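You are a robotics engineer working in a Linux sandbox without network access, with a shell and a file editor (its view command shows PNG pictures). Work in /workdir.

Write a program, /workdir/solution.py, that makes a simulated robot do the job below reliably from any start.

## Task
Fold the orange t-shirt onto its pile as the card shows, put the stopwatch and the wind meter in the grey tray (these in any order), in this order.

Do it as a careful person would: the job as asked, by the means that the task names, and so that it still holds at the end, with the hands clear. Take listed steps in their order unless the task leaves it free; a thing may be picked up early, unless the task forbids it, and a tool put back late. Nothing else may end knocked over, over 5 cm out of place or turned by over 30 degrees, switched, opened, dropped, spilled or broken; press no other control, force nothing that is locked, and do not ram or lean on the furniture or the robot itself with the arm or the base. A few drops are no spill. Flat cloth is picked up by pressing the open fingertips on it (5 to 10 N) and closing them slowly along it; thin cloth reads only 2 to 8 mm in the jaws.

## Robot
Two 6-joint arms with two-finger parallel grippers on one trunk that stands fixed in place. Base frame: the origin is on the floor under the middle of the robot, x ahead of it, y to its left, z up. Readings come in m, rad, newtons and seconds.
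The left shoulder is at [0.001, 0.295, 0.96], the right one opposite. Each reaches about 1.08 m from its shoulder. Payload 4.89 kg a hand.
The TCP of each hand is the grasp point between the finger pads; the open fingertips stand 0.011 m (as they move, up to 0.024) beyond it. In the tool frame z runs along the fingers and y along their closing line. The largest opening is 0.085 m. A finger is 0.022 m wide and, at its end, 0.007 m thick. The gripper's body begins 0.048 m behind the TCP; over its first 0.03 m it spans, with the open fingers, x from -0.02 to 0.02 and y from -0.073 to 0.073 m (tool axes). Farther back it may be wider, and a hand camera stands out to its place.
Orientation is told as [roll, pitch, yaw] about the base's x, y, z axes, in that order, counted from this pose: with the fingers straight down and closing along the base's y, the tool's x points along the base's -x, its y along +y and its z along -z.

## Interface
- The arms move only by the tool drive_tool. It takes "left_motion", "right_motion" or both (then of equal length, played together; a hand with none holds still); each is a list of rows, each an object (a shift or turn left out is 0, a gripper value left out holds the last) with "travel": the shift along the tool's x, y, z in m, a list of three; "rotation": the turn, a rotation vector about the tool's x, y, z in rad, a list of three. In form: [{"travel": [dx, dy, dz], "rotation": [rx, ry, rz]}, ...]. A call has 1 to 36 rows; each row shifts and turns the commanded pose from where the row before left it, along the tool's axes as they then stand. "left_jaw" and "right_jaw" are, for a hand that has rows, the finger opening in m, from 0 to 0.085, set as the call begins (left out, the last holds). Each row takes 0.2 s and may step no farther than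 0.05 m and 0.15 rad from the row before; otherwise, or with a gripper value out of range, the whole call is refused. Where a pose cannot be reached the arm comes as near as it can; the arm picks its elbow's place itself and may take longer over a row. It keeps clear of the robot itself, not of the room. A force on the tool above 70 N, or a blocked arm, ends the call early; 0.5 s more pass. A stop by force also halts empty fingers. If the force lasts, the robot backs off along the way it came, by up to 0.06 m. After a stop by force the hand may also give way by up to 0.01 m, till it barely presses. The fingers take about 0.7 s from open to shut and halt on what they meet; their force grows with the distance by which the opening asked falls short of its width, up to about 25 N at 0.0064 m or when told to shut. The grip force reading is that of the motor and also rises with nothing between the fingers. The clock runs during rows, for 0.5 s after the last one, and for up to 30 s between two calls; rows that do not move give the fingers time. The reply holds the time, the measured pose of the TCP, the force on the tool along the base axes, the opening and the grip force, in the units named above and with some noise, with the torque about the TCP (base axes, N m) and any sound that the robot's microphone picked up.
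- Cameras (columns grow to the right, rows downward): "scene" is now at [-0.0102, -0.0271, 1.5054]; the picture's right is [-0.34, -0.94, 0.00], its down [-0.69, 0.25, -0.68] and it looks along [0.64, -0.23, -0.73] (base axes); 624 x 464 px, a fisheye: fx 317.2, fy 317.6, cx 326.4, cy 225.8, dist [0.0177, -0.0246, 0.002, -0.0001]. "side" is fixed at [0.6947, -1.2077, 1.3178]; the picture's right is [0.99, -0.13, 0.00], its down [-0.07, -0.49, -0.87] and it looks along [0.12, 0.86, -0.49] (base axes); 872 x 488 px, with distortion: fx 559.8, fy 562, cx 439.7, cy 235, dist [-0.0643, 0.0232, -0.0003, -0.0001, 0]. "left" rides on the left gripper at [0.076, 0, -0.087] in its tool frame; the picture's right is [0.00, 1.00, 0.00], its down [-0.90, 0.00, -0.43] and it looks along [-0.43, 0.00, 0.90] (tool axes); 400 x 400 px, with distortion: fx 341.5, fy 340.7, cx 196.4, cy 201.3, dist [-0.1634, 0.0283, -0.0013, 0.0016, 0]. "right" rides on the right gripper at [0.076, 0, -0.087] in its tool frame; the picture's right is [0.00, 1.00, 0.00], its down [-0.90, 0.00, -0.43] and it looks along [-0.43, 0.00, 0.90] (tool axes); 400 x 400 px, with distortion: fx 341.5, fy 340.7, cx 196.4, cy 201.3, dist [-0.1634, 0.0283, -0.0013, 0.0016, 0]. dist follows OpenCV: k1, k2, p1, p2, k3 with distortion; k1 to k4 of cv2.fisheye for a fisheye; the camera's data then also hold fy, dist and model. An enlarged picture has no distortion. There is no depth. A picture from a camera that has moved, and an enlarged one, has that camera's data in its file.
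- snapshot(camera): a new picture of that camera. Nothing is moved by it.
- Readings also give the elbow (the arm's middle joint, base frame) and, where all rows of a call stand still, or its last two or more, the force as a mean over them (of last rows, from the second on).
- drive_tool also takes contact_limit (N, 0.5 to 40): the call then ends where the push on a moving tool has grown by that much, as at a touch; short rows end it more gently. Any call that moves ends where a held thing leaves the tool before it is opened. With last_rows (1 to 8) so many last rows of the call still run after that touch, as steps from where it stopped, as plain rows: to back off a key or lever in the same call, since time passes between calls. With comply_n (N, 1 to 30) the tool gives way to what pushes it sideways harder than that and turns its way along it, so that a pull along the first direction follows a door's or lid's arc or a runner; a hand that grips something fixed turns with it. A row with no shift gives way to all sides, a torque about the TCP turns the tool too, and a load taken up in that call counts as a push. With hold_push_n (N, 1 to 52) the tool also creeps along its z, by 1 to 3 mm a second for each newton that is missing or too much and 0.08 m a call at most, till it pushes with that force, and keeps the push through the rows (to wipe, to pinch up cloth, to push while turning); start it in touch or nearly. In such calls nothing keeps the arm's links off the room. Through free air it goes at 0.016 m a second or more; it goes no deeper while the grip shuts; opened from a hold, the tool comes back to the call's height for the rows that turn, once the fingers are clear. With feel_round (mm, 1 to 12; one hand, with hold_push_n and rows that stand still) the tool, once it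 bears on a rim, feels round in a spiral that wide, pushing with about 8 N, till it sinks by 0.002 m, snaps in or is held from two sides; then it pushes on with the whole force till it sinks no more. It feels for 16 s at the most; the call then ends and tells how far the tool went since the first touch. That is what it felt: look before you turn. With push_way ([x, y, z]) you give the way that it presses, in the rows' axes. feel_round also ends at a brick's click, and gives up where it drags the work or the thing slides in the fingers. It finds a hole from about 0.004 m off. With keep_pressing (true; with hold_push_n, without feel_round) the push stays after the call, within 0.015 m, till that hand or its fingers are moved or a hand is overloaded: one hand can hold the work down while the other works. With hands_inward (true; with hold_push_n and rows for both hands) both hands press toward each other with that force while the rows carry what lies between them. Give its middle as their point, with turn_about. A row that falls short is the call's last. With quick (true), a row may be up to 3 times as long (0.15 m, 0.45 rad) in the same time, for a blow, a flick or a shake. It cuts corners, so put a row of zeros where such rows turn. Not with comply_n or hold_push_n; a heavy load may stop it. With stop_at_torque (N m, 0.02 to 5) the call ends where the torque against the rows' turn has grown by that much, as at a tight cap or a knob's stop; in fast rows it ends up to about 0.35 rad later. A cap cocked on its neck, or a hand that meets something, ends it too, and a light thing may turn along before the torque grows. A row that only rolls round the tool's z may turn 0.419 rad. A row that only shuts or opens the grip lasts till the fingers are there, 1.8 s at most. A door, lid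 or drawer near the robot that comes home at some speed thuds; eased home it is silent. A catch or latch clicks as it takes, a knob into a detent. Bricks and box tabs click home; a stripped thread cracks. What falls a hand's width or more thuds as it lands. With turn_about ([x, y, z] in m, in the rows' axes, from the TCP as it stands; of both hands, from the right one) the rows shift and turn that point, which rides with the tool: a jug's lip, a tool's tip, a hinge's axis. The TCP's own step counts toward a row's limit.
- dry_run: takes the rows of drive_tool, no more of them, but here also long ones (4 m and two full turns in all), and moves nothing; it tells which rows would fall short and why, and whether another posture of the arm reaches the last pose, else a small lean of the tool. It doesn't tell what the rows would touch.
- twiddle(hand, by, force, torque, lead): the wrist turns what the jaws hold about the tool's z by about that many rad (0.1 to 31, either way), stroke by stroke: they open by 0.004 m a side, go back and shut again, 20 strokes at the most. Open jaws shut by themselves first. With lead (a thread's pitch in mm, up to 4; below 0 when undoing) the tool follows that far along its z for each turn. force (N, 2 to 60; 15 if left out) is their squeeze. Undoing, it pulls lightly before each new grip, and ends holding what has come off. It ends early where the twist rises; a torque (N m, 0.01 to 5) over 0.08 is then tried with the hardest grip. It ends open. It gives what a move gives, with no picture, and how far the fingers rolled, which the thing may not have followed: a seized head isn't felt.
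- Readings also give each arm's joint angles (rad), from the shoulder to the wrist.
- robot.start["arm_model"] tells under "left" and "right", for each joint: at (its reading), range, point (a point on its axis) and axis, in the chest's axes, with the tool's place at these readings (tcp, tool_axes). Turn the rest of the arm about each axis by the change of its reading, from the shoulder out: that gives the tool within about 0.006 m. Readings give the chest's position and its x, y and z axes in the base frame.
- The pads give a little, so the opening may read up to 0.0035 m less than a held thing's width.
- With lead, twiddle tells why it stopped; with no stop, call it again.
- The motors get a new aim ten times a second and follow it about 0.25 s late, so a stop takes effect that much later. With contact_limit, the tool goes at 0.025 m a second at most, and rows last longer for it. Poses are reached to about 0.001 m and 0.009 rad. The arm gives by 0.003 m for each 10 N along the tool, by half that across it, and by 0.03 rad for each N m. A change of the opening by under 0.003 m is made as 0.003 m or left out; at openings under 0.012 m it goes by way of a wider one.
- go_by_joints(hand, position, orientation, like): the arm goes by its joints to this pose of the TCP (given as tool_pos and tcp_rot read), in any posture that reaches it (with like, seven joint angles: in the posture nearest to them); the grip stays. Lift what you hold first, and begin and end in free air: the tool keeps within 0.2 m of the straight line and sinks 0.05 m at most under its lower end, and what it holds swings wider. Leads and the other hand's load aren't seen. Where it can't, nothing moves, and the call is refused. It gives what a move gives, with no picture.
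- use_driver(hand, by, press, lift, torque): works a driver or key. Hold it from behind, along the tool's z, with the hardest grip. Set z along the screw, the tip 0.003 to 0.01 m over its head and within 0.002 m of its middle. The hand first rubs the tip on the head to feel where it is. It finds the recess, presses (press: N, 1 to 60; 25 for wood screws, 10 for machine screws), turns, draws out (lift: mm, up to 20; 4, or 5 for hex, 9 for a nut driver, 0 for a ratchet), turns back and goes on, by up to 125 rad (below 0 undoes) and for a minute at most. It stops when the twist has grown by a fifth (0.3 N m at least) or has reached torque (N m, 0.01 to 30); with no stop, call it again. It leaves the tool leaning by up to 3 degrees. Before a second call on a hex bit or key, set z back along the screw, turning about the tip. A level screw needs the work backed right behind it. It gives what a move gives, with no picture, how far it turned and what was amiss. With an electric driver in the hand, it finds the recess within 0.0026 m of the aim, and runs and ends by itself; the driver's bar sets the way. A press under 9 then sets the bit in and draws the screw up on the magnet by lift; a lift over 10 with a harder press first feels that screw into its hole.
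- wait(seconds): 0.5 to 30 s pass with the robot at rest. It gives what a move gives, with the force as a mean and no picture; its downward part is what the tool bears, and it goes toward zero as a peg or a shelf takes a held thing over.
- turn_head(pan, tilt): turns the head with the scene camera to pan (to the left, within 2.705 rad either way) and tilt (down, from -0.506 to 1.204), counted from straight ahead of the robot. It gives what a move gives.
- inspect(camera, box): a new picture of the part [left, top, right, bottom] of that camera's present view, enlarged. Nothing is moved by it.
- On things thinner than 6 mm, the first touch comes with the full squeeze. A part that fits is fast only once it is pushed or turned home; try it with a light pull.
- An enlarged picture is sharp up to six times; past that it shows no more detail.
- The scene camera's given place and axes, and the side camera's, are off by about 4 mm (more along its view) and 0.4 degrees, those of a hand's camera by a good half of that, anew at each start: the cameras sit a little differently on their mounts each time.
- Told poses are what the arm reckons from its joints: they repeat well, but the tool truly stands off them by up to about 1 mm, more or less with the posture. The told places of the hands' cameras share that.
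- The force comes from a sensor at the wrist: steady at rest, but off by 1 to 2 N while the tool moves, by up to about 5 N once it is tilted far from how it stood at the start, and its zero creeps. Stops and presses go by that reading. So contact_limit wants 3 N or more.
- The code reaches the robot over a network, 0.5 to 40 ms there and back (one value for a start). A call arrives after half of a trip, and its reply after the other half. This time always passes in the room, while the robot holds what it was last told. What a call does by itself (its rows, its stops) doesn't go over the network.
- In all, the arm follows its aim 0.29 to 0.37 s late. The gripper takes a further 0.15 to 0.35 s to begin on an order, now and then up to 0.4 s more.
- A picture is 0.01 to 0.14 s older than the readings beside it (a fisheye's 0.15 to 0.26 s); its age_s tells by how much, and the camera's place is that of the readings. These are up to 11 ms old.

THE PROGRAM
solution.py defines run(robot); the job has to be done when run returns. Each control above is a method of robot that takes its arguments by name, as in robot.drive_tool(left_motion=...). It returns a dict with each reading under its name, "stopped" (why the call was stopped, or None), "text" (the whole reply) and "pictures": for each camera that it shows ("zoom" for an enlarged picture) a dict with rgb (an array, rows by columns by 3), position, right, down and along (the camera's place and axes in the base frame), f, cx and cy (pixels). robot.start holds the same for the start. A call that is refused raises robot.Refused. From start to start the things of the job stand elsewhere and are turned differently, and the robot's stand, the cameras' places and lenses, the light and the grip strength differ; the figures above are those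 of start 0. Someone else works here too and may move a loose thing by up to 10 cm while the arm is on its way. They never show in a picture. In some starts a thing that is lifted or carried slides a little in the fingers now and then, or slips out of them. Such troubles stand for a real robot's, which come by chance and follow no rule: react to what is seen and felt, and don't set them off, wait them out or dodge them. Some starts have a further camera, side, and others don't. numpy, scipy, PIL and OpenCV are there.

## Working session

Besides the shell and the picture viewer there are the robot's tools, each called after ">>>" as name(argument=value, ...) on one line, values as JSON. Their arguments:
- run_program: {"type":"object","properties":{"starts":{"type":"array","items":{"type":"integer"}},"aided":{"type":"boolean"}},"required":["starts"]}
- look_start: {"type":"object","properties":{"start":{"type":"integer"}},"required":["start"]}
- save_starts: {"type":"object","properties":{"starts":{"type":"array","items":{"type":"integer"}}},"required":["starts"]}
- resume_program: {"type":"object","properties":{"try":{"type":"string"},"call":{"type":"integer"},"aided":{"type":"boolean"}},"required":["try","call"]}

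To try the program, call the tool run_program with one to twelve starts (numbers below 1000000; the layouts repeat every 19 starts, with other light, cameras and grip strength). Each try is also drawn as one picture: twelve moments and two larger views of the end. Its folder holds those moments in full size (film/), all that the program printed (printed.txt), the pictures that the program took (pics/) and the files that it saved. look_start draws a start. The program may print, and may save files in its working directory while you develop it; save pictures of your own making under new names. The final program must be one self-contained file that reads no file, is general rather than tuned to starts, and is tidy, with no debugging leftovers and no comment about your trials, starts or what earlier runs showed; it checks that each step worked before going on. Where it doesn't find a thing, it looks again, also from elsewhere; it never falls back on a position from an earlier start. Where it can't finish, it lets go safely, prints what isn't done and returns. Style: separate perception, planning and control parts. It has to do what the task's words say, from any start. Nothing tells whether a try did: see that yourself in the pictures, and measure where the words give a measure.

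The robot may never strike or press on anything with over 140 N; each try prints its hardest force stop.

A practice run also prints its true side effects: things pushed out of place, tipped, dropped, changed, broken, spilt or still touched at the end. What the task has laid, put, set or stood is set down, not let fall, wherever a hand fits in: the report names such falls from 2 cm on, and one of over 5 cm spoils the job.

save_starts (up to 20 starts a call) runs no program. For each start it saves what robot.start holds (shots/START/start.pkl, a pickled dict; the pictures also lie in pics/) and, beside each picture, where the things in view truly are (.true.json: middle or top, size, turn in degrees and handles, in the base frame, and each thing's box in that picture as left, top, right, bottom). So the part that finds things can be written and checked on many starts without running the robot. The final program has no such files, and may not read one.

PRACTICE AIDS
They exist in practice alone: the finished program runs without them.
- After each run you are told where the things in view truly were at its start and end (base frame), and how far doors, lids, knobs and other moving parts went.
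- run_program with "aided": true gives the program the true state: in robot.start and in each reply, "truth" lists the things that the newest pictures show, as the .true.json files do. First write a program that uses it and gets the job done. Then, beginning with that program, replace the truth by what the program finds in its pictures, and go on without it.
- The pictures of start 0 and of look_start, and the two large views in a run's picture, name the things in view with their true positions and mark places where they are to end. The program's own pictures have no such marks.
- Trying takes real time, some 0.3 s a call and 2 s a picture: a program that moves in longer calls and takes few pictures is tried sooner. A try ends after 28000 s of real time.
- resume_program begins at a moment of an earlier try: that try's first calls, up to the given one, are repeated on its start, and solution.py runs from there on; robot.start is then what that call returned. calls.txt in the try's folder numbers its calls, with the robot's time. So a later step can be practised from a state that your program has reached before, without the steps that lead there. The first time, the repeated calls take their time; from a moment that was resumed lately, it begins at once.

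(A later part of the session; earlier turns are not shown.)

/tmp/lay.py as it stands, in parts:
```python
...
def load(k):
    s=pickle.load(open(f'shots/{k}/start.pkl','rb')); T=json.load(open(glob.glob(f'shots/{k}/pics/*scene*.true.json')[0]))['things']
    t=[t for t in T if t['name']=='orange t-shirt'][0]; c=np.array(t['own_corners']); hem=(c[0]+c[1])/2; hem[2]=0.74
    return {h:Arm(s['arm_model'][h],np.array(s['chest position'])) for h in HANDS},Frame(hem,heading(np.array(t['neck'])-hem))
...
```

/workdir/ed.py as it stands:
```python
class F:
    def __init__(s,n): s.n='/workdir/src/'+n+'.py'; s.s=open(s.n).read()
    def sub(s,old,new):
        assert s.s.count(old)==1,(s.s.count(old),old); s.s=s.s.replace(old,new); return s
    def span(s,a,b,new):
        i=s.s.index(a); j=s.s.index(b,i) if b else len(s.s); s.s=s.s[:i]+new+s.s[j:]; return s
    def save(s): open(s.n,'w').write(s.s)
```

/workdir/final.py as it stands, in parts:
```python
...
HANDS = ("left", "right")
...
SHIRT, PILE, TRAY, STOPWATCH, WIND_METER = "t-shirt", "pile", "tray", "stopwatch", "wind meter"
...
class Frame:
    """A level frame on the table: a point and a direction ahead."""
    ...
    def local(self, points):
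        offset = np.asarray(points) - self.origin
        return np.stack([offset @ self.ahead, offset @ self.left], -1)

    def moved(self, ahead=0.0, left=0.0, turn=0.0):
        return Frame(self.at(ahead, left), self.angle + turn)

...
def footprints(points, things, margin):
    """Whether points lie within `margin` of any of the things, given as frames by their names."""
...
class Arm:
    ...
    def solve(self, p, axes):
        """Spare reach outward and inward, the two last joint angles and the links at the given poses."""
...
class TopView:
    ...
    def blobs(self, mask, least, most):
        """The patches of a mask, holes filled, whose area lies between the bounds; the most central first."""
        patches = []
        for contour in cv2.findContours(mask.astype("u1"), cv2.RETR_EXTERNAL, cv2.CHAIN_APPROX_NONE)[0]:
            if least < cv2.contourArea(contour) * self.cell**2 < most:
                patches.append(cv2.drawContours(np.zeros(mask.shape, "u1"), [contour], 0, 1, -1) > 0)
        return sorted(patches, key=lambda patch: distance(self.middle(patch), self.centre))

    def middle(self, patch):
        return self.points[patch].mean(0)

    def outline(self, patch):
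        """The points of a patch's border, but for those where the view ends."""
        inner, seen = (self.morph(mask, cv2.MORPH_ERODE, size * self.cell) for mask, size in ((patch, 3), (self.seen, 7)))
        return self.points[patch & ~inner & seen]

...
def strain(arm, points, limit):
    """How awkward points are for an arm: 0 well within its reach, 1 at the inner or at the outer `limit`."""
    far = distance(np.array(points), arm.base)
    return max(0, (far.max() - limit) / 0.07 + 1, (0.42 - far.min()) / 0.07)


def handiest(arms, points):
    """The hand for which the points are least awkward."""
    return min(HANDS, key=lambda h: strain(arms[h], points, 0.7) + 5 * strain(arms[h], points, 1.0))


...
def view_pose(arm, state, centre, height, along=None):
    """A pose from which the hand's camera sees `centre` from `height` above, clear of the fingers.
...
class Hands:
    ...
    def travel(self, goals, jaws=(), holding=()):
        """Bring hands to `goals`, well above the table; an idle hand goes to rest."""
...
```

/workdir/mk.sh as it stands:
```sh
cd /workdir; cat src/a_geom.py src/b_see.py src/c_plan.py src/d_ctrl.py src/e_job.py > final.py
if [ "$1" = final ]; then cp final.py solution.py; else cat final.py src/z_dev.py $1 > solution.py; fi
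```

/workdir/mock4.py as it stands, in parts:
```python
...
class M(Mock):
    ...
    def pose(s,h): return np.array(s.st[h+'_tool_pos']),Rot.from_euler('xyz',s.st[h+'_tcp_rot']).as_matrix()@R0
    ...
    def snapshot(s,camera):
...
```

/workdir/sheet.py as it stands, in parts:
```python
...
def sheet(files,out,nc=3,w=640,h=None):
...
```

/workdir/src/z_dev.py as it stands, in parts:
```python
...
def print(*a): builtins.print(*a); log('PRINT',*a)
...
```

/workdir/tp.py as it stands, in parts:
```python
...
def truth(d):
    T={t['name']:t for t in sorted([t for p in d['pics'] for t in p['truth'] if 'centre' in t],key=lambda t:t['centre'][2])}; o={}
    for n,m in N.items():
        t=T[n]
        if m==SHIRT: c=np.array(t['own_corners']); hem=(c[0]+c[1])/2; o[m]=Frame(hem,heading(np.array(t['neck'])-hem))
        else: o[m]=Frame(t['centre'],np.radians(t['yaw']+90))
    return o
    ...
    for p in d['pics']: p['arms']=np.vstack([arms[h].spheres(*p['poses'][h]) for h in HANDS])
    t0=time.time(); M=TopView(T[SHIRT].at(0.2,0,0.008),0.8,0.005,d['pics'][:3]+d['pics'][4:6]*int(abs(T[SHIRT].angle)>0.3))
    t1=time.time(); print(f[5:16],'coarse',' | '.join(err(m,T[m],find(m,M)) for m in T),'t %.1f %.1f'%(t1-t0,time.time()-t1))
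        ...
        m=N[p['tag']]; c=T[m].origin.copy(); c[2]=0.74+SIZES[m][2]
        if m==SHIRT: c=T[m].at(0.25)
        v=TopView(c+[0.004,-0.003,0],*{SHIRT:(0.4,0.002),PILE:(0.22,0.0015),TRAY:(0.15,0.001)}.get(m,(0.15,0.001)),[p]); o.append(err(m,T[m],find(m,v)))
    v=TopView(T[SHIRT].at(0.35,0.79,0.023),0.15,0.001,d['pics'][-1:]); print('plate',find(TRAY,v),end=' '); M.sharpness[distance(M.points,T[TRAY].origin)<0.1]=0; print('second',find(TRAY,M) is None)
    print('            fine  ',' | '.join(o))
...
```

```bash
cd /workdir; python3 - <<'E'
from ed import F
F('b_see').span("        points = view.points[patch][::23]\n","        for _ in range(2):\n            x, y = frame.local(view.outline(patch)).T",
'''        points, orange = view.points[view.seen][::23], patch[view.seen][::23]
        trials = [Frame(view.middle(patch), angle).moved(-0.024) for angle in np.radians(np.arange(0, 360, 3))]
        frame = max(trials, key=lambda trial: np.mean(footprints(points, {SHIRT: trial}, 0.0) == orange))
''').sub("    for patch in view.blobs(mask, 0.33 * length * width, 1.8 * length * width):","    for patch in view.blobs(mask, (0.5 if name == SHIRT else 0.33) * length * width, 1.8 * length * width):").save()
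F('c_plan').sub('''    With `along`, the picture's rows run that way.
    """''','''    With `along`, the picture's rows run that way. It is given after a measure of how awkward it is.
    """''').sub("    return points[best], axes[best]\n","    return cost[best], (points[best], axes[best])\n").save()
F('d_ctrl').span('        hand = hand or handiest(self.arms, [point])\n','        picture = self.snapshot(hand)\n','''        views = {h: view_pose(arm, arm.solve(*self.hands.pose(h)), point, height, along) for h, arm in self.arms.items()}
        hand = hand or min(HANDS, key=lambda h: views[h][0] + 0.1 * strain(self.arms[h], [point], 0.7))
        self.hands.travel({hand: views[hand][1]})
''').save()
E
sed -i "s/o\[m\]=Frame(hem,heading(np.array(t\['neck'\])-hem))/o[m]=Frame(hem,heading(np.array(t['neck'])-hem)).moved(0.245)/; s/c=T\[m\].at(0.25)/c=T[m].at(0.0)/; s/T\[SHIRT\].at(0.2,0,0.008)/T[SHIRT].at(-0.045,0,0.008)/; s/T\[SHIRT\].at(0.35,0.79,0.023)/T[SHIRT].at(0.105,0.79,0.023)/" tp.py; python3 tp.py; sh mk.sh; (python3 mock4.py 6 & python3 mock4.py 17; wait) | tail; grep -vE "^[a-z_]+<" /tmp/m/6/log.txt | head -30
```

```text
020_start27 coarse    2  14   2° | None |   -4  -2   3° |   11   8   1° |   -4 -13   2° t 0.3 1.7
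plate None second False
            fine     -2   3   0° |    1  -1  -3° |   -1   1   0° |   -1   1   0° |   -0   2   1° |   -0  -2   1°
021_start19 coarse    0   7   1° |   12   7  -1° |    1   2   1° |   -3   6 103° |    2  -7  -2° t 0.2 1.7
plate None second True
            fine      7  -1  -0° |    1   0  -1° |    3   2   1° |    3   1   0° |    3  -4  -3° |   -3   5  -0°
021_start25 coarse   -0   8   0° |   20   4  -1° |    5   2  -2° |   -1   3  99° |   -1   0  -2° t 0.2 1.6
plate None second True
            fine      5  -4  -0° |    1   4   1° |    4  -2   0° |    3  -1   0° |   -1  -3   2° |   -1   3  -0°
021_start30 coarse    6   2  -0° |   19 -32 -87° |   -2  -5   4° |   -1   0  69° |   -0   1   2° t 0.3 1.7
plate None second False
            fine      2  -1   0° |    0  -1  -1° |    2  -2   0° |    1  -2   0° |   -0  -0   9° |    0   1   1°
021_start32 coarse   -1   4   0° | None |   -6  -1   1° |    8   8  20° |    4 -11   1° t 0.3 1.7
plate None second True
            fine     -6   2   0° |   -1   0  -2° |   -3   0   0° |   -3   0   0° |   -2   1   1° |    2   2   0°
021_start48 coarse   10   1  -0° |   40   9  -1° |   15   8   1° |   18  -4 171° |   17  -6  -6° t 0.2 1.7
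plate None second False
            fine      3  -4   0° |   -5  -2  -1° |   -1  -2   1° |   -1  -2   2° |   -0  -5  -2° |    0  -5   0°
021_start54 coarse    7  16   1° |   34  26   2° |    8  22   5° |   20  14 156° |  -21 -13   2° t 0.2 1.7
plate None second True
            fine     -3   3   0° |   -5   2  -1° |   -2   2   0° |   -1   1   0° |   -2   1  -4° |    2  -1   0°
Stopped because there is no free place on the table
Not done: folding the t-shirt onto its pile; putting the wind meter in the tray; putting the stopwatch in the tray
WORLD 6 {'pile': ([0.966, 0.408, 1], [0.966, 0.408, 1]), 'tray': ([0.71, 0.328, 2], [0.71, 0.328, 2]), 'stopwatch': ([0.817, -0.269, 36], [0.817, -0.269, 36]), 'wind meter': ([0.688, -0.267, -178], [0.688, -0.267, -178])} t 76 cpu 23
Stopped because the arms are in each other's way
Not done: folding the t-shirt onto its pile; putting the wind meter in the tray; putting the stopwatch in the tray
WORLD 17 {'pile': ([0.966, 0.408, 1], [0.966, 0.408, 1]), 'tray': ([0.703, 0.346, 5], [0.703, 0.346, 9]), 'stopwatch': ([0.826, -0.284, 15], [0.826, -0.284, 15]), 'wind meter': ([0.842, -0.391, -142], [0.842, -0.391, -142])} t 122 cpu 31
GLIMPSE t-shirt [0.864, -0.324] cpu 0.0
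FOUND t-shirt [0.854, 0.0, 0]  m_01
GLIMPSE stopwatch [0.821, -0.272] cpu 0.0
FOUND stopwatch [0.818, -0.269, 37]  m_02
GLIMPSE wind meter [0.689, -0.267] cpu 0.0
FOUND wind meter [0.688, -0.268, 2]  m_03
GLIMPSE pile [0.973, 0.408] cpu 0.0
FOUND pile [0.963, 0.409, 1]  m_04
GLIMPSE tray [0.71, 0.325] cpu 3.3
FOUND tray [0.71, 0.328, 2]  m_05
SPOT  [0.71, 0.49, 2]
TABLE 0.7400
plan plan_sides_in cost 0.51 slack -0.000 {'left': 1, 'right': 1} left cpu 3.2
plan plan_halving cost 0.37 slack -0.000 {'right': 1, 'left': -1} left cpu 4.9
LAYOUT [0.854, 0.14, 0] 1 left [0.843, 0.408, 1] ('right', 'left') cpu 10
SPOT  None
SPOT  None
SPOT  None
SPOT  None
SPOT  None
PRINT Stopped because there is no free place on the table
PRINT Not done: folding the t-shirt onto its pile; putting the wind meter in the tray; putting the stopwatch in the tray
END
PRINT WORLD 6 {'pile': ([0.966, 0.408, 1], [0.966, 0.408, 1]), 'tray': ([0.71, 0.328, 2], [0.71, 0.328, 2]), 'stopwatch': ([0.817, -0.269, 36], [0.817, -0.269, 36]), 'wind meter': ([0.688, -0.267, -178], [0.688, -0.267, -178])} t 76 cpu 23
```

>>> run_program(starts=[0], aided=true)

```text
start 0: the program ran to its end; ended at 659 s after 245 calls; force stops 0; side effects: none; picture: runs/022_start0/film.png
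truly, at the start (base frame, m): orange t-shirt middle [0.869, -0.23, 0.742], its own corners (two of the hem, then the upper outer ends) [[0.609, -0.047, 0.742], [0.609, -0.412, 0.743], [0.996, -0.504, 0.743], [0.996, 0.045, 0.743]], the middle of its top edge [1.093, -0.23, 0.742], 100% lying open; stopwatch middle [0.806, -0.457, 0.749], turned -58.0 degrees; grey tray top [0.738, 0.119, 0.744], turned -106.0 degrees; wind meter middle [0.794, -0.681, 0.749], turned 108.0 degrees; open day tray middle [0.738, 0.119, 0.752], turned -106.0 degrees; folded orange t-shirt middle [0.97, 0.178, 0.771], turned -89.0 degrees
truly, at the end (base frame, m): orange t-shirt middle [0.961, 0.182, 0.797], its own corners (two of the hem, then the upper outer ends) [[1.045, 0.242, 0.786], [1.048, 0.163, 0.786], [1.013, 0.242, 0.812], [1.011, 0.177, 0.789]], the middle of its top edge [1.084, 0.176, 0.772], 27% lying open; stopwatch middle [0.796, -0.295, 0.749], turned -33.0 degrees; grey tray top [0.738, 0.19, 0.744], turned -102.0 degrees; wind meter middle [0.749, 0.215, 0.753], turned 78.0 degrees; spare receiver pack middle [0.19, -0.67, 0.74], turned 5.0 degrees
truly, parts that move: blue tool box lid turns from 0 (shut) to 100 (open) degrees: -0 at the start, -0 to -0 on the way, -0 at the end
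Stopped because the stopwatch does not get into the tray
Not done: putting the stopwatch in the tray
```

View /workdir/runs/022_start0/film.png

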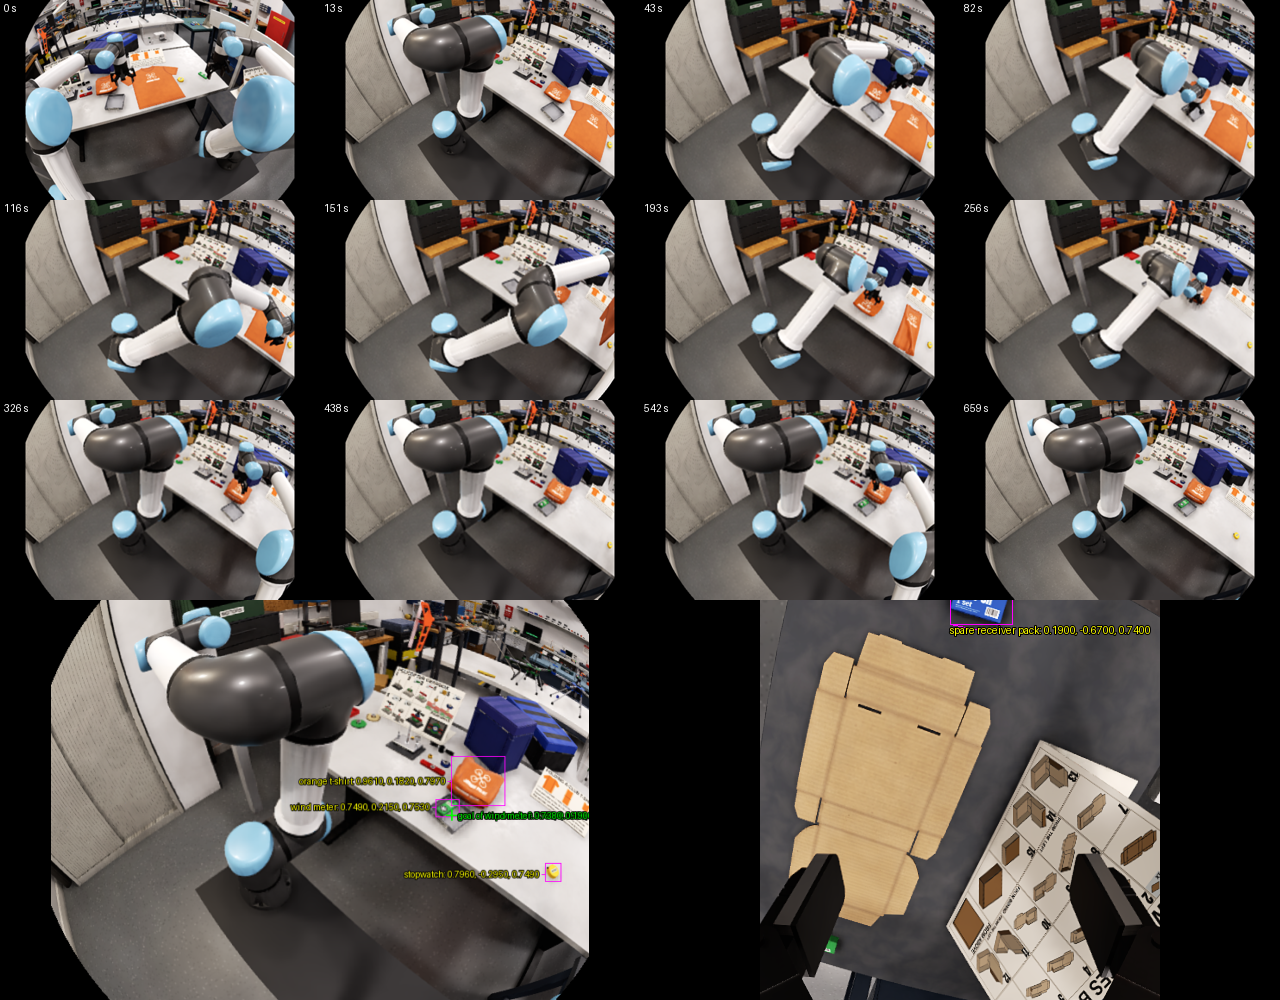

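```bash
cd /workdir; ls runs/022_start0 | head -80 | tr '\n' ' '; grep -vE "^[a-z_]+<" runs/022_start0/log.txt | cut -c1-220
```

```text
calls.txt film film.png log.txt m_01_t-shirt.png m_02_stopwatch.png m_03_windmeter.png m_04_pile.png m_05_tray.png m_06_map.png m_07_map.png m_08_tray.png m_09_tray.png m_10_t-shirt.png m_11_fold.png m_12_pile.png m_13_pile.png m_14_fold.png m_15_pile.png m_16_tray.png m_17_tray.png m_18_tray.png m_19_windmeter.png m_20_windmeter.png m_21_tray.png m_22_windmeter.png m_23_windmeter.png m_24_windmeter.png m_25_hand.png m_26_tray.png m_27_windmeter.png m_28_tray.png m_29_stopwatch.png m_30_stopwatch.png m_31_hand.png m_32_tray.png m_33_tray.png m_34_stopwatch.png m_35_stopwatch.png m_36_hand.png m_37_tray.png m_38_stopwatch.png m_39_stopwatch.png m_40_hand.png m_41_tray.png m_42_stopwatch.png m_43_stopwatch.png m_44_tray.png m_45_stopwatch.png m_46_stopwatch.png m_47_hand.png m_48_tray.png m_49_stopwatch.png m_50_stopwatch.png m_51_hand.png m_52_tray.png m_53_stopwatch.png m_54_stopwatch.png m_55_hand.png pics pics.pkl printed.txt solution.py GLIMPSE t-shirt [0.849, -0.222] cpu 0.0
FOUND t-shirt [0.854, 0.0, 0]  m_01
GLIMPSE stopwatch [0.801, -0.227] cpu 0.0
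FOUND stopwatch [0.8, -0.226, 30] err [-0.  1.] -2 m_02
GLIMPSE wind meter [0.789, -0.445] cpu 0.0
FOUND wind meter [0.789, -0.45, 18] err [1. 1.] 0 m_03
GLIMPSE pile [0.994, 0.415] cpu 0.0
FOUND pile [0.961, 0.41, 0] err [-3.  2.] -1 top [0.964, 0.409, 1] low [0.972, 0.413, -1] m_04
GLIMPSE tray [0.734, 0.346] cpu 3.4
FOUND tray [0.729, 0.353, 74] err [-3.  3.] 0 m_05
SPOT  [0.739, 0.516, 74]
TABLE 0.7392
plan plan_sides_in cost 0.75 slack -0.000 {'left': -1, 'right': 1} left cpu 3.7
plan plan_halving cost 0.30 slack -0.000 {'right': 1, 'left': -1} left cpu 3.7
LAYOUT [0.854, 0.035, 0] -1 left [0.781, 0.41, 0] ('right', 'left') cpu 9
SPOT  [0.729, 0.746, 74]
FOUND tray [0.734, 0.348, 74] err [ 2. -2.] 0 m_08
plan plan_carry cost 0.00 slack 0.071 {'left': 1} left cpu 0.0
FOUND tray [0.732, 0.747, 72] err [2. 1.] -2 m_09
FOUND t-shirt [0.851, 0.004, 0]  m_10
plan plan_sides_in cost 0.74 slack -0.000 {'left': -1, 'right': 1} left cpu 3.9
FOLD  [0.839, 0.019, 4] L 0.483 W 0.183 out 0.011 m_11
FOUND pile [0.961, 0.407, 1] err [-3. -2.] 0 top [0.964, 0.409, 1] low [0.972, 0.413, -1] m_12
plan plan_slide cost 0.00 slack -0.000 {'left': 1} left cpu 0.1
FOUND pile [0.786, 0.41, -3] err [ 5. -1.] -3 top [0.782, 0.412, 0] low [0.791, 0.415, -3] m_13
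plan plan_halving cost 0.29 slack -0.000 {'right': 1, 'left': -1} left cpu 3.8
FOLD  [0.782, 0.413, -3] L 0.243 W 0.199 out 0.004 m_14
TRUE  top 0.043 [-8.  5.] [[78, 61, 6], [78, -19, 5], [47, 61, 31], [41, -3, 9], [117, -7, 2]]
PUSH  wall 0.0 off -0.007 to [0.96, 0.407, 1] slack 0.066
FOUND pile [0.958, 0.413, -1] err [7. 5.] -3 top [0.951, 0.408, 2] low [0.959, 0.414, 0] m_15
TRUE  top 0.043 [4. 5.] [[90, 62, 5], [90, -17, 5], [58, 63, 31], [54, -2, 8], [127, -5, -9]]
FOUND tray [0.732, 0.747, 72] err [2. 1.] -2 m_16
plan plan_carry cost 0.00 slack 0.071 {'left': 1} left cpu 0.1
FOUND tray [0.733, 0.35, 77] err [3. 0.] 3 m_17
FOUND tray [0.731, 0.35, 74] err [1. 0.] 0 m_18
FOUND wind meter [0.789, -0.45, 18] err [1. 1.] -0 m_19
plan plan_carry cost 0.00 slack 0.025 {'right': 1} right cpu 0.0
FOUND wind meter [0.787, -0.451, 18] err [-1. -0.] -0 m_20
FOUND tray [0.73, 0.35, 74] err [0. 0.] 0 m_21
FOUND wind meter [0.781, -0.292, 17] err [1. 3.] 0 m_22
FOUND wind meter [0.781, -0.294, 18] err [0. 1.] 1 m_23
plan plan_carry cost 0.00 slack 0.026 {'right': 1} right cpu 0.0
FOUND wind meter [0.78, -0.295, 18] err [-1.  0.] 1 m_24
INHAND 0.0042 true 0.0000 m_25
FOUND tray [0.732, 0.347, 74] err [ 2. -3.] 0 m_26
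FOUND wind meter [0.745, 0.374, 164] err [ 3. -2.] -0 m_27
FOUND tray [0.731, 0.351, 74] err [1. 1.] 0 m_28
FOUND stopwatch [0.8, -0.225, 32] err [-0.  1.] 0 m_29
plan plan_carry cost 0.00 slack 0.071 {'right': 1} right cpu 0.0
FOUND stopwatch [0.8, -0.226, 45] err [-0.  1.] 13 m_30
INHAND 0.0112 true -0.0000 m_31
FOUND tray [0.733, 0.422, 78] err [1. 1.] 0 m_32
FOUND tray [0.733, 0.422, 78] err [1. 1.] 0 m_33
FOUND stopwatch [0.799, -0.226, 24] err [0. 1.] -8 m_34
plan plan_carry cost 0.01 slack -0.000 {'right': 1} right cpu 0.1
FOUND stopwatch [0.798, -0.226, 69] err [-1.  1.] 37 m_35
INHAND 0.0030 true -0.0001 m_36
FOUND tray [0.733, 0.422, 78] err [1. 1.] 0 m_37
FOUND stopwatch [0.798, -0.226, 35] err [0. 1.] 0 m_38
plan plan_carry cost 0.01 slack -0.000 {'right': 1} right cpu 0.1
FOUND stopwatch [0.798, -0.225, 77] err [0. 1.] 42 m_39
INHAND 0.0040 true -0.0013 m_40
FOUND tray [0.733, 0.422, 78] err [1. 1.] 0 m_41
FOUND stopwatch [0.801, -0.225, 34] err [0. 0.] -1 m_42
plan plan_carry cost 0.01 slack -0.000 {'right': 1} right cpu 0.1
FOUND stopwatch [0.799, -0.227, 50] err [-2. -1.] 15 m_43
FOUND tray [0.733, 0.422, 78] err [1. 1.] 0 m_44
FOUND stopwatch [0.789, -0.065, 51] err [-0.  0.] 0 m_45
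plan plan_carry cost 0.01 slack -0.000 {'right': 1} right cpu 0.1
FOUND stopwatch [0.787, -0.067, 21] err [-2. -2.] -30 m_46
INHAND 0.0048 true 0.0010 m_47
FOUND tray [0.733, 0.422, 78] err [1. 1.] 0 m_48
FOUND stopwatch [0.79, -0.064, 52] err [-1.  1.] 0 m_49
plan plan_carry cost 0.01 slack -0.000 {'right': 1} right cpu 0.1
FOUND stopwatch [0.789, -0.066, 66] err [-2. -2.] 14 m_50
INHAND 0.0084 true 0.0008 m_51
FOUND tray [0.733, 0.422, 78] err [1. 1.] 0 m_52
FOUND stopwatch [0.791, -0.063, 50] err [0. 1.] -2 m_53
plan plan_carry cost 0.01 slack -0.000 {'right': 1} right cpu 0.1
FOUND stopwatch [0.789, -0.066, 61] err [-2. -1.] 9 m_54
INHAND 0.0046 true 0.0007 m_55
PRINT Stopped because the stopwatch does not get into the tray
PRINT Not done: putting the stopwatch in the tray
END
```

```bash
cd /workdir; awk '/m_27/{f=1} f' runs/022_start0/log.txt | head -75 | cut -c1-260
```

```text
FOUND wind meter [0.745, 0.374, 164] err [ 3. -2.] -0 m_27
travel<picture_of t=380.8 r=1236 |l [0.229, 0.802, 1.154] F[0.2, -0.3, 0.0] op 0.0851 g 0 |r [0.657, 0.06, 1.015] F[0.2, -2.0, -0.8] op 0.0851 g 0 
travel<picture_of t=382.3 r=1238 |l [0.212, 0.811, 1.16] F[0.7, -0.3, 0.2] op 0.0851 g 0 |r [0.696, 0.135, 1.01] F[0.0, -1.7, -0.6] op 0.0851 g 0 
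FOUND tray [0.731, 0.351, 74] err [1. 1.] 0 m_28
travel<picture_of t=389.4 r=1252 |l [0.212, 0.81, 1.16] F[0.2, -0.2, 0.7] op 0.0851 g 0 |r [0.81, -0.412, 0.954] F[-0.3, -1.2, -0.5] op 0.0851 g 0 
FOUND stopwatch [0.8, -0.225, 32] err [-0.  1.] 0 m_29
plan plan_carry cost 0.00 slack 0.071 {'right': 1} right cpu 0.0
travel<approach t=393.0 r=1260 |l [0.212, 0.811, 1.16] F[0.1, 0.2, 0.8] op 0.0851 g 0 |r [0.806, -0.457, 0.871] F[-0.3, -1.2, -0.6] op 0.0851 g 0 
FOUND stopwatch [0.8, -0.226, 45] err [-0.  1.] 13 m_30
take<carry t=394.2 r=1262 |r [0.806, -0.456, 0.792] F[-0.3, -0.9, 0.1] op 0.0813 g 0 
take<carry t=396.1 r=1264 |r [0.805, -0.456, 0.762] F[-0.4, -1.0, -0.2] op 0.0813 g 0 
set_jaws<take t=398.5 r=1268 |r [0.805, -0.456, 0.762] F[-0.3, -1.1, 0.1] op 0.0541 g 25 
carry<stow t=405.1 r=1281 |r [0.73, 0.091, 0.8] F[-0.3, -1.0, 0.0] op 0.0541 g 24 
INHAND 0.0112 true -0.0000 m_31
carry<stow t=406.2 r=1283 |r [0.731, 0.102, 0.8] F[-0.5, -2.8, 3.2] op 0.0541 g 25 
lower<carry t=407.3 r=1285 |r [0.732, 0.102, 0.798] F[-0.2, -0.8, -1.2] op 0.0541 g 25 [('stopped', "stopped in row 3 (right hand): the force on the tool changed by as much as was asked; the commanded pose now lies on the row's lin")]
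carry<stow t=413.4 r=1294 |r [0.805, -0.456, 0.776] F[-0.4, -1.1, -1.1] op 0.0541 g 24 
carry<stow t=414.5 r=1297 |r [0.805, -0.456, 0.775] F[-0.2, -0.6, 0.0] op 0.0541 g 24 [('stopped', "stopped in row 3 (right hand): the force on the tool changed by as much as was asked; the commanded pose now lies on the row's lin")]
set_jaws<release t=415.8 r=1300 |r [0.805, -0.456, 0.775] F[-0.5, -0.7, -0.6] op 0.0616 g 0 
release<carry t=416.9 r=1302 |r [0.805, -0.456, 0.835] F[-0.3, -1.1, -1.1] op 0.0616 g 0 
travel<picture_of t=422.3 r=1310 |l [0.212, 0.812, 1.16] F[1.0, 0.2, 0.2] op 0.0851 g 0 |r [0.693, 0.141, 1.01] F[0.1, -2.2, -0.7] op 0.0851 g 0 
FOUND tray [0.733, 0.422, 78] err [1. 1.] 0 m_32
travel<picture_of t=427.5 r=1320 |l [0.212, 0.811, 1.16] F[0.9, -0.2, 0.1] op 0.0851 g 0 |r [0.677, 0.194, 1.012] F[0.1, -2.0, -0.4] op 0.0851 g 0 
FOUND tray [0.733, 0.422, 78] err [1. 1.] 0 m_33
travel<picture_of t=434.8 r=1331 |l [0.212, 0.811, 1.16] F[0.3, 0.0, 0.5] op 0.0851 g 0 |r [0.807, -0.413, 0.952] F[-0.3, -1.0, -0.3] op 0.0851 g 0 
FOUND stopwatch [0.799, -0.226, 24] err [0. 1.] -8 m_34
plan plan_carry cost 0.01 slack -0.000 {'right': 1} right cpu 0.1
travel<approach t=438.4 r=1338 |l [0.212, 0.811, 1.16] F[0.3, 0.1, 0.5] op 0.0851 g 0 |r [0.795, -0.46, 0.872] F[-0.4, -0.6, -1.0] op 0.0851 g 0 
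FOUND stopwatch [0.798, -0.226, 69] err [-1.  1.] 37 m_35
take<carry t=440.3 r=1343 |r [0.801, -0.458, 0.793] F[-0.1, -0.7, -0.5] op 0.0813 g 0 
take<carry t=442.2 r=1345 |r [0.803, -0.456, 0.763] F[-0.6, -1.6, -0.5] op 0.0813 g 0 
set_jaws<take t=444.4 r=1349 |r [0.803, -0.457, 0.763] F[-0.5, -1.5, -0.4] op 0.0536 g 24 
carry<stow t=451.5 r=1359 |r [0.754, 0.207, 0.8] F[-0.1, -0.9, -1.5] op 0.0536 g 25 
INHAND 0.0030 true -0.0001 m_36
carry<stow t=452.5 r=1361 |r [0.751, 0.21, 0.799] F[-0.8, -0.9, -1.2] op 0.0536 g 24 
lower<carry t=454.4 r=1364 |r [0.751, 0.21, 0.786] F[-0.3, -1.0, 0.3] op 0.0536 g 25 [('stopped', "stopped in row 6 (right hand): the force on the tool changed by as much as was asked; the commanded pose now lies on the row's lin")]
carry<stow t=461.2 r=1374 |r [0.803, -0.457, 0.778] F[-0.4, -1.2, -1.0] op 0.0531 g 24 
carry<stow t=462.9 r=1376 |r [0.803, -0.457, 0.766] F[-0.4, -1.0, 0.2] op 0.0531 g 24 [('stopped', "stopped in row 5 (right hand): the force on the tool changed by as much as was asked; the commanded pose now lies on the row's lin")]
set_jaws<release t=464.9 r=1379 |r [0.803, -0.457, 0.766] F[-0.2, -1.2, -0.3] op 0.0608 g 0 
release<carry t=466.0 r=1380 |r [0.798, -0.459, 0.825] F[-0.4, -1.3, -0.9] op 0.0608 g 0 
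travel<picture_of t=471.3 r=1384 |l [0.212, 0.812, 1.16] F[0.4, -0.4, 0.3] op 0.0851 g 0 |r [0.678, 0.194, 1.013] F[0.6, -2.3, -1.1] op 0.0851 g 0 
FOUND tray [0.733, 0.422, 78] err [1. 1.] 0 m_37
travel<picture_of t=478.4 r=1392 |l [0.212, 0.811, 1.16] F[0.3, 0.0, 0.2] op 0.0851 g 0 |r [0.81, -0.412, 0.954] F[-0.1, -1.5, -0.2] op 0.0851 g 0 
FOUND stopwatch [0.798, -0.226, 35] err [0. 1.] 0 m_38
plan plan_carry cost 0.01 slack -0.000 {'right': 1} right cpu 0.1
travel<approach t=482.1 r=1397 |l [0.212, 0.811, 1.16] F[0.1, 0.2, 0.3] op 0.0851 g 0 |r [0.793, -0.458, 0.872] F[0.2, -1.0, -0.5] op 0.0848 g 0 
FOUND stopwatch [0.798, -0.225, 77] err [0. 1.] 42 m_39
take<carry t=484.0 r=1400 |r [0.801, -0.457, 0.793] F[-0.5, -1.1, -0.7] op 0.0808 g 0 
take<carry t=485.9 r=1402 |r [0.802, -0.457, 0.762] F[0.3, -1.2, 0.2] op 0.0808 g 0 
set_jaws<take t=488.2 r=1405 |r [0.802, -0.457, 0.762] F[0.0, -1.4, -0.3] op 0.0536 g 25 
carry<stow t=495.4 r=1417 |r [0.749, 0.207, 0.798] F[-0.3, -1.4, -1.0] op 0.0536 g 25 
INHAND 0.0040 true -0.0013 m_40
carry<stow t=496.4 r=1420 |r [0.751, 0.211, 0.798] F[-0.6, -1.0, -0.9] op 0.0536 g 25 
lower<carry t=498.1 r=1422 |r [0.751, 0.212, 0.785] F[-0.3, -0.9, 0.1] op 0.0536 g 24 [('stopped', "stopped in row 6 (right hand): the force on the tool changed by as much as was asked; the commanded pose now lies on the row's lin")]
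carry<stow t=505.0 r=1432 |r [0.805, -0.457, 0.778] F[-0.2, -0.8, -1.3] op 0.0536 g 25 
carry<stow t=506.8 r=1434 |r [0.805, -0.457, 0.762] F[-0.5, -1.1, -0.1] op 0.0536 g 25 [('stopped', "stopped in row 6 (right hand): the force on the tool changed by as much as was asked; the commanded pose now lies on the row's lin")]
set_jaws<release t=508.1 r=1436 |r [0.805, -0.457, 0.762] F[-0.4, -1.0, -0.8] op 0.0616 g 0 
release<carry t=509.2 r=1437 |r [0.8, -0.458, 0.822] F[-0.3, -1.2, -0.8] op 0.0616 g 0 
travel<picture_of t=514.6 r=1441 |l [0.212, 0.811, 1.16] F[1.0, 0.1, -0.3] op 0.0851 g 0 |r [0.68, 0.194, 1.014] F[0.0, -2.3, -1.4] op 0.0851 g 0 
FOUND tray [0.733, 0.422, 78] err [1. 1.] 0 m_41
travel<picture_of t=521.8 r=1450 |l [0.212, 0.811, 1.16] F[0.7, 0.3, 0.4] op 0.0851 g 0 |r [0.81, -0.413, 0.952] F[-0.4, -1.3, 0.2] op 0.0851 g 0 
FOUND stopwatch [0.801, -0.225, 34] err [0. 0.] -1 m_42
plan plan_carry cost 0.01 slack -0.000 {'right': 1} right cpu 0.1
travel<approach t=525.5 r=1455 |l [0.212, 0.811, 1.16] F[0.8, 0.2, 0.2] op 0.0851 g 0 |r [0.797, -0.46, 0.872] F[-0.5, -1.2, -0.7] op 0.0851 g 0 
FOUND stopwatch [0.799, -0.227, 50] err [-2. -1.] 15 m_43
take<carry t=527.4 r=1457 |r [0.803, -0.458, 0.792] F[-0.4, -1.1, -1.1] op 0.0813 g 0 
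take<carry t=529.3 r=1459 |r [0.805, -0.456, 0.763] F[-0.5, -1.2, -0.5] op 0.0813 g 0 
set_jaws<take t=531.6 r=1462 |r [0.805, -0.456, 0.763] F[-0.5, -1.1, -0.4] op 0.0541 g 25 
carry<stow t=534.2 r=1466 |r [0.792, -0.292, 0.783] F[-0.4, -0.5, 1.0] op 0.0000 g 15 [('stopped', 'stopped in row 9 (right hand): the held thing left the tool; the commanded pose is now the measured one')]
set_jaws<release t=536.0 r=1469 |r [0.794, -0.293, 0.782] F[-0.4, -1.2, -0.6] op 0.0611 g 0 
release<carry t=537.1 r=1470 |r [0.788, -0.296, 0.842] F[-0.5, -1.4, -0.9] op 0.0611 g 0 
travel<picture_of t=542.4 r=1476 |l [0.212, 0.811, 1.16] F[0.5, 0.4, 0.2] op 0.0851 g 0 |r [0.677, 0.194, 1.012] F[-0.1, -2.4, -1.0] op 0.0851 g 0 
FOUND tray [0.733, 0.422, 78] err [1. 1.] 0 m_44
travel<picture_of t=547.9 r=1485 |l [0.212, 0.811, 1.16] F[0.4, -0.3, 0.4] op 0.0851 g 0 |r [0.786, -0.248, 0.954] F[-0.9, -1.6, -0.6] op 0.0851 g 0 
FOUND stopwatch [0.789, -0.065, 51] err [-0.  0.] 0 m_45
```

```bash
cd /workdir; cat sheet.py; python3 -c "
from sheet import sheet
import glob
f=sorted(glob.glob('runs/022_start0/m_*.png'))
sheet([f[i-1] for i in (11,13,14,15,25,26,27,28,30,31,32,35,36,39,47,51)],'/tmp/s.png',4,300,300)"
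```

```text
import sys,glob,cv2,numpy as np,os
def sheet(files,out,nc=3,w=640,h=None):
    ims=[]
    for f in files:
        im=cv2.imread(f); s=w/im.shape[1]
        hh=h or int(w*0.6)
        s=min(s,hh/im.shape[0]); im=cv2.resize(im,None,fx=s,fy=s,interpolation=cv2.INTER_AREA)
        c=np.zeros((hh,w,3),np.uint8); c[:im.shape[0],:im.shape[1]]=im[:hh,:w]
        cv2.putText(c,os.path.basename(f)[:-4],(5,18),0,0.6,(0,255,0),2); ims.append(c)
    while len(ims)%nc: ims.append(ims[0]*0)
    cv2.imwrite(out,np.vstack([np.hstack(ims[i:i+nc]) for i in range(0,len(ims),nc)]))
if __name__=='__main__':
    # sheet.py RUN [pattern] [nc] [w]
    d=sorted(glob.glob('runs/*'))[-1] if len(sys.argv)<2 or sys.argv[1]=='-' else glob.glob('runs/%s*'%sys.argv[1])[0]
    pats=(sys.argv[2] if len(sys.argv)>2 else '*').split(',')
    fs=sorted(set(f for p in pats for f in glob.glob(d+'/pics/'+p+'.png') if not os.path.basename(f).startswith('000')))
    sheet(fs,'pics/sheet.png',int(sys.argv[3]) if len(sys.argv)>3 else 3,int(sys.argv[4]) if len(sys.argv)>4 else 600); print(d,len(fs))
```

View /tmp/s.png

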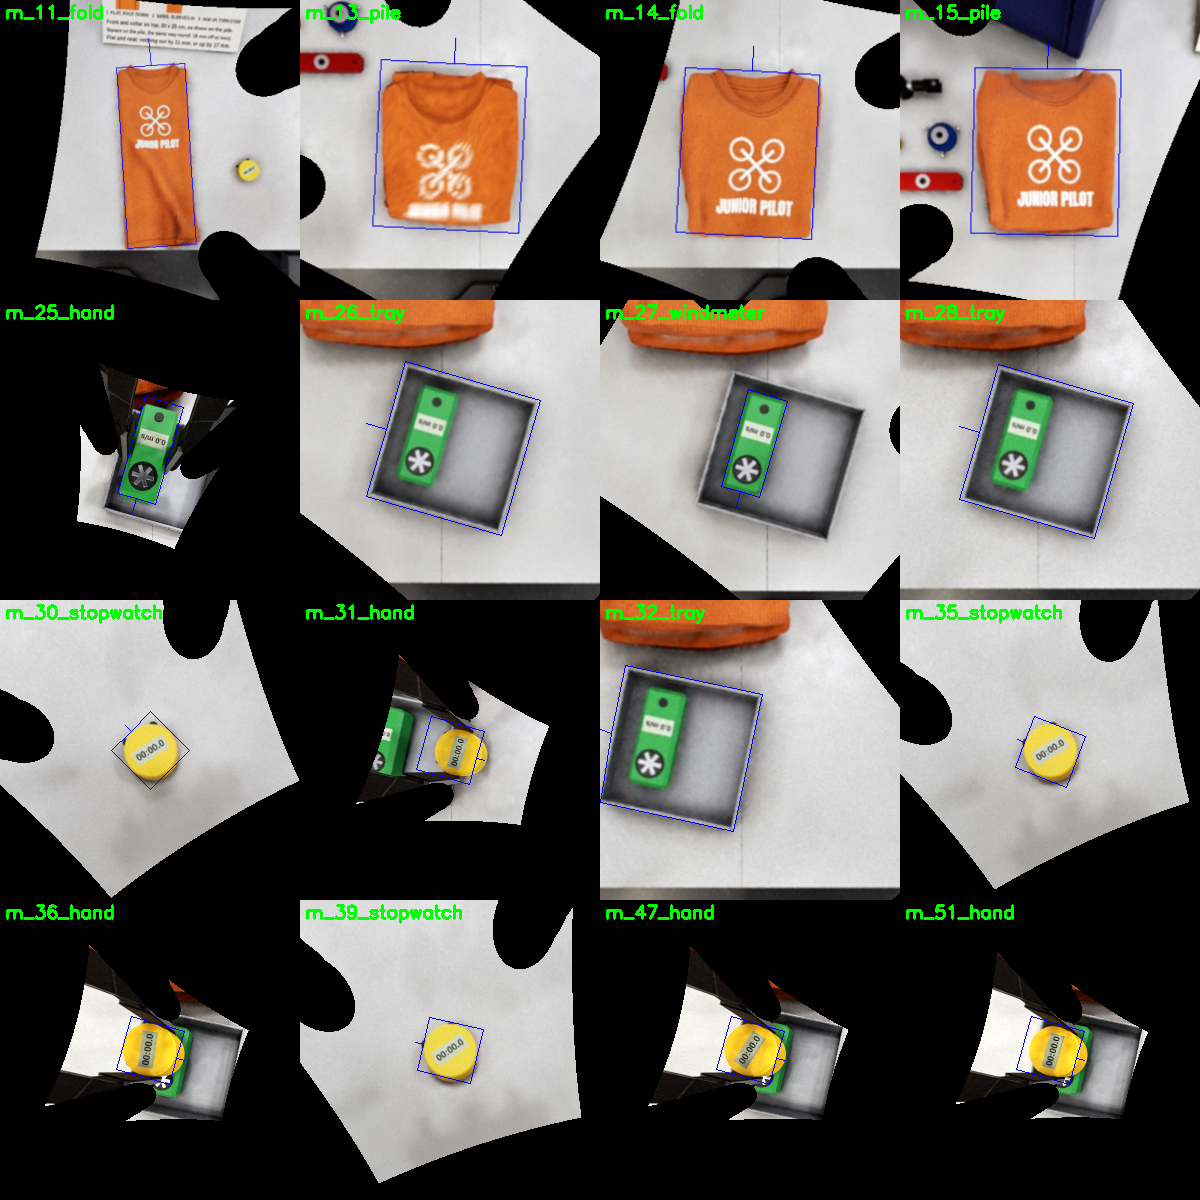

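```bash
cd /workdir; grep -B1 "stopped" runs/022_start0/log.txt | cut -c1-150 | grep -v "^--" | head -60; ls runs/022_start0/pics | wc -l;  python3 - <<'E'
import pickle,cv2,numpy as np
P=pickle.load(open('runs/022_start0/pics.pkl','rb'))
ims=[p['rgb'] for p in P if p['rgb'].shape[0]==400 and p['position'][2]<0.9]
print(len(ims))
cv2.imwrite('/tmp/s.png',np.hstack(ims[:3])[...,::-1])
E
```

```text
travel<touch_table t=51.0 r=83 |l [0.746, 0.285, 0.811] F[0.3, -0.4, 0.4] op 0.0851 g 0 |r [0.212, -0.811, 1.16] F[-0.1, -0.4, -0.1] op 0.0851 g 0 
touch_table<look_over t=55.1 r=88 |l [0.746, 0.285, 0.75] F[0.6, 0.2, 1.6] op 0.0851 g 0 [('stopped', "stopped in row 18 (left hand): the force on the
carry<move t=86.9 r=142 |l [0.67, 0.534, 0.782] F[0.2, -0.1, 0.4] op 0.0029 g 21 
lower<carry t=88.0 r=144 |l [0.67, 0.534, 0.782] F[-0.1, -0.4, 1.6] op 0.0029 g 20 [('stopped', "stopped in row 3 (left hand): the force on the tool c
carry<move t=279.9 r=1064 |l [0.671, 0.141, 0.78] F[0.7, 0.5, -0.8] op 0.0029 g 20 
lower<carry t=281.3 r=1067 |l [0.671, 0.141, 0.776] F[0.8, 0.5, 0.9] op 0.0029 g 20 [('stopped', "stopped in row 4 (left hand): the force on the tool 
set_jaws<take t=314.6 r=1122 |r [0.794, -0.68, 0.764] F[-0.1, -0.6, 0.1] op 0.0400 g 24 
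carry<stow t=317.4 r=1127 |r [0.782, -0.45, 0.793] F[-0.4, -1.2, -0.2] op 0.0000 g 18 [('stopped', 'stopped in row 12 (right hand): the held thing lef
carry<stow t=354.2 r=1192 |r [0.748, 0.146, 0.801] F[-0.5, -0.5, -1.2] op 0.0400 g 24 
lower<carry t=356.9 r=1197 |r [0.749, 0.145, 0.769] F[-0.1, -0.2, 0.9] op 0.0400 g 25 [('stopped', "stopped in row 11 (right hand): the force on the t
carry<stow t=406.2 r=1283 |r [0.731, 0.102, 0.8] F[-0.5, -2.8, 3.2] op 0.0541 g 25 
lower<carry t=407.3 r=1285 |r [0.732, 0.102, 0.798] F[-0.2, -0.8, -1.2] op 0.0541 g 25 [('stopped', "stopped in row 3 (right hand): the force on the t
carry<stow t=413.4 r=1294 |r [0.805, -0.456, 0.776] F[-0.4, -1.1, -1.1] op 0.0541 g 24 
carry<stow t=414.5 r=1297 |r [0.805, -0.456, 0.775] F[-0.2, -0.6, 0.0] op 0.0541 g 24 [('stopped', "stopped in row 3 (right hand): the force on the to
carry<stow t=452.5 r=1361 |r [0.751, 0.21, 0.799] F[-0.8, -0.9, -1.2] op 0.0536 g 24 
lower<carry t=454.4 r=1364 |r [0.751, 0.21, 0.786] F[-0.3, -1.0, 0.3] op 0.0536 g 25 [('stopped', "stopped in row 6 (right hand): the force on the too
carry<stow t=461.2 r=1374 |r [0.803, -0.457, 0.778] F[-0.4, -1.2, -1.0] op 0.0531 g 24 
carry<stow t=462.9 r=1376 |r [0.803, -0.457, 0.766] F[-0.4, -1.0, 0.2] op 0.0531 g 24 [('stopped', "stopped in row 5 (right hand): the force on the to
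carry<stow t=496.4 r=1420 |r [0.751, 0.211, 0.798] F[-0.6, -1.0, -0.9] op 0.0536 g 25 
lower<carry t=498.1 r=1422 |r [0.751, 0.212, 0.785] F[-0.3, -0.9, 0.1] op 0.0536 g 24 [('stopped', "stopped in row 6 (right hand): the force on the to
carry<stow t=505.0 r=1432 |r [0.805, -0.457, 0.778] F[-0.2, -0.8, -1.3] op 0.0536 g 25 
carry<stow t=506.8 r=1434 |r [0.805, -0.457, 0.762] F[-0.5, -1.1, -0.1] op 0.0536 g 25 [('stopped', "stopped in row 6 (right hand): the force on the t
set_jaws<take t=531.6 r=1462 |r [0.805, -0.456, 0.763] F[-0.5, -1.1, -0.4] op 0.0541 g 25 
carry<stow t=534.2 r=1466 |r [0.792, -0.292, 0.783] F[-0.4, -0.5, 1.0] op 0.0000 g 15 [('stopped', 'stopped in row 9 (right hand): the held thing left
carry<stow t=565.0 r=1510 |r [0.752, 0.212, 0.798] F[-0.8, -0.9, -1.3] op 0.0536 g 25 
lower<carry t=566.7 r=1514 |r [0.752, 0.212, 0.786] F[-0.7, -0.9, 1.1] op 0.0536 g 25 [('stopped', "stopped in row 6 (right hand): the force on the to
carry<stow t=572.4 r=1525 |r [0.796, -0.297, 0.778] F[-0.5, -0.8, -1.1] op 0.0536 g 25 
carry<stow t=574.3 r=1529 |r [0.796, -0.296, 0.763] F[-0.2, -1.1, -0.1] op 0.0536 g 24 [('stopped', "stopped in row 6 (right hand): the force on the t
carry<stow t=603.4 r=1574 |r [0.753, 0.215, 0.799] F[-0.5, -1.3, -1.0] op 0.0541 g 24 
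lower<carry t=605.2 r=1578 |r [0.753, 0.216, 0.786] F[-0.4, -0.6, 0.0] op 0.0541 g 25 [('stopped', "stopped in row 6 (right hand): the force on the to
carry<stow t=610.9 r=1586 |r [0.796, -0.295, 0.776] F[-0.7, -1.2, -1.2] op 0.0541 g 24 
carry<stow t=612.6 r=1589 |r [0.796, -0.295, 0.763] F[-0.8, -1.3, 0.3] op 0.0541 g 25 [('stopped', "stopped in row 6 (right hand): the force on the to
carry<stow t=641.4 r=1642 |r [0.751, 0.21, 0.799] F[-0.3, -0.8, -1.3] op 0.0536 g 24 
lower<carry t=643.1 r=1646 |r [0.751, 0.212, 0.786] F[-0.4, -1.1, 0.4] op 0.0536 g 24 [('stopped', "stopped in row 6 (right hand): the force on the to
carry<stow t=648.9 r=1658 |r [0.794, -0.295, 0.777] F[-0.7, -1.0, -0.9] op 0.0536 g 24 
carry<stow t=650.6 r=1662 |r [0.795, -0.295, 0.763] F[-0.2, -0.5, 0.5] op 0.0536 g 24 [('stopped', "stopped in row 6 (right hand): the force on the to
120
7
```

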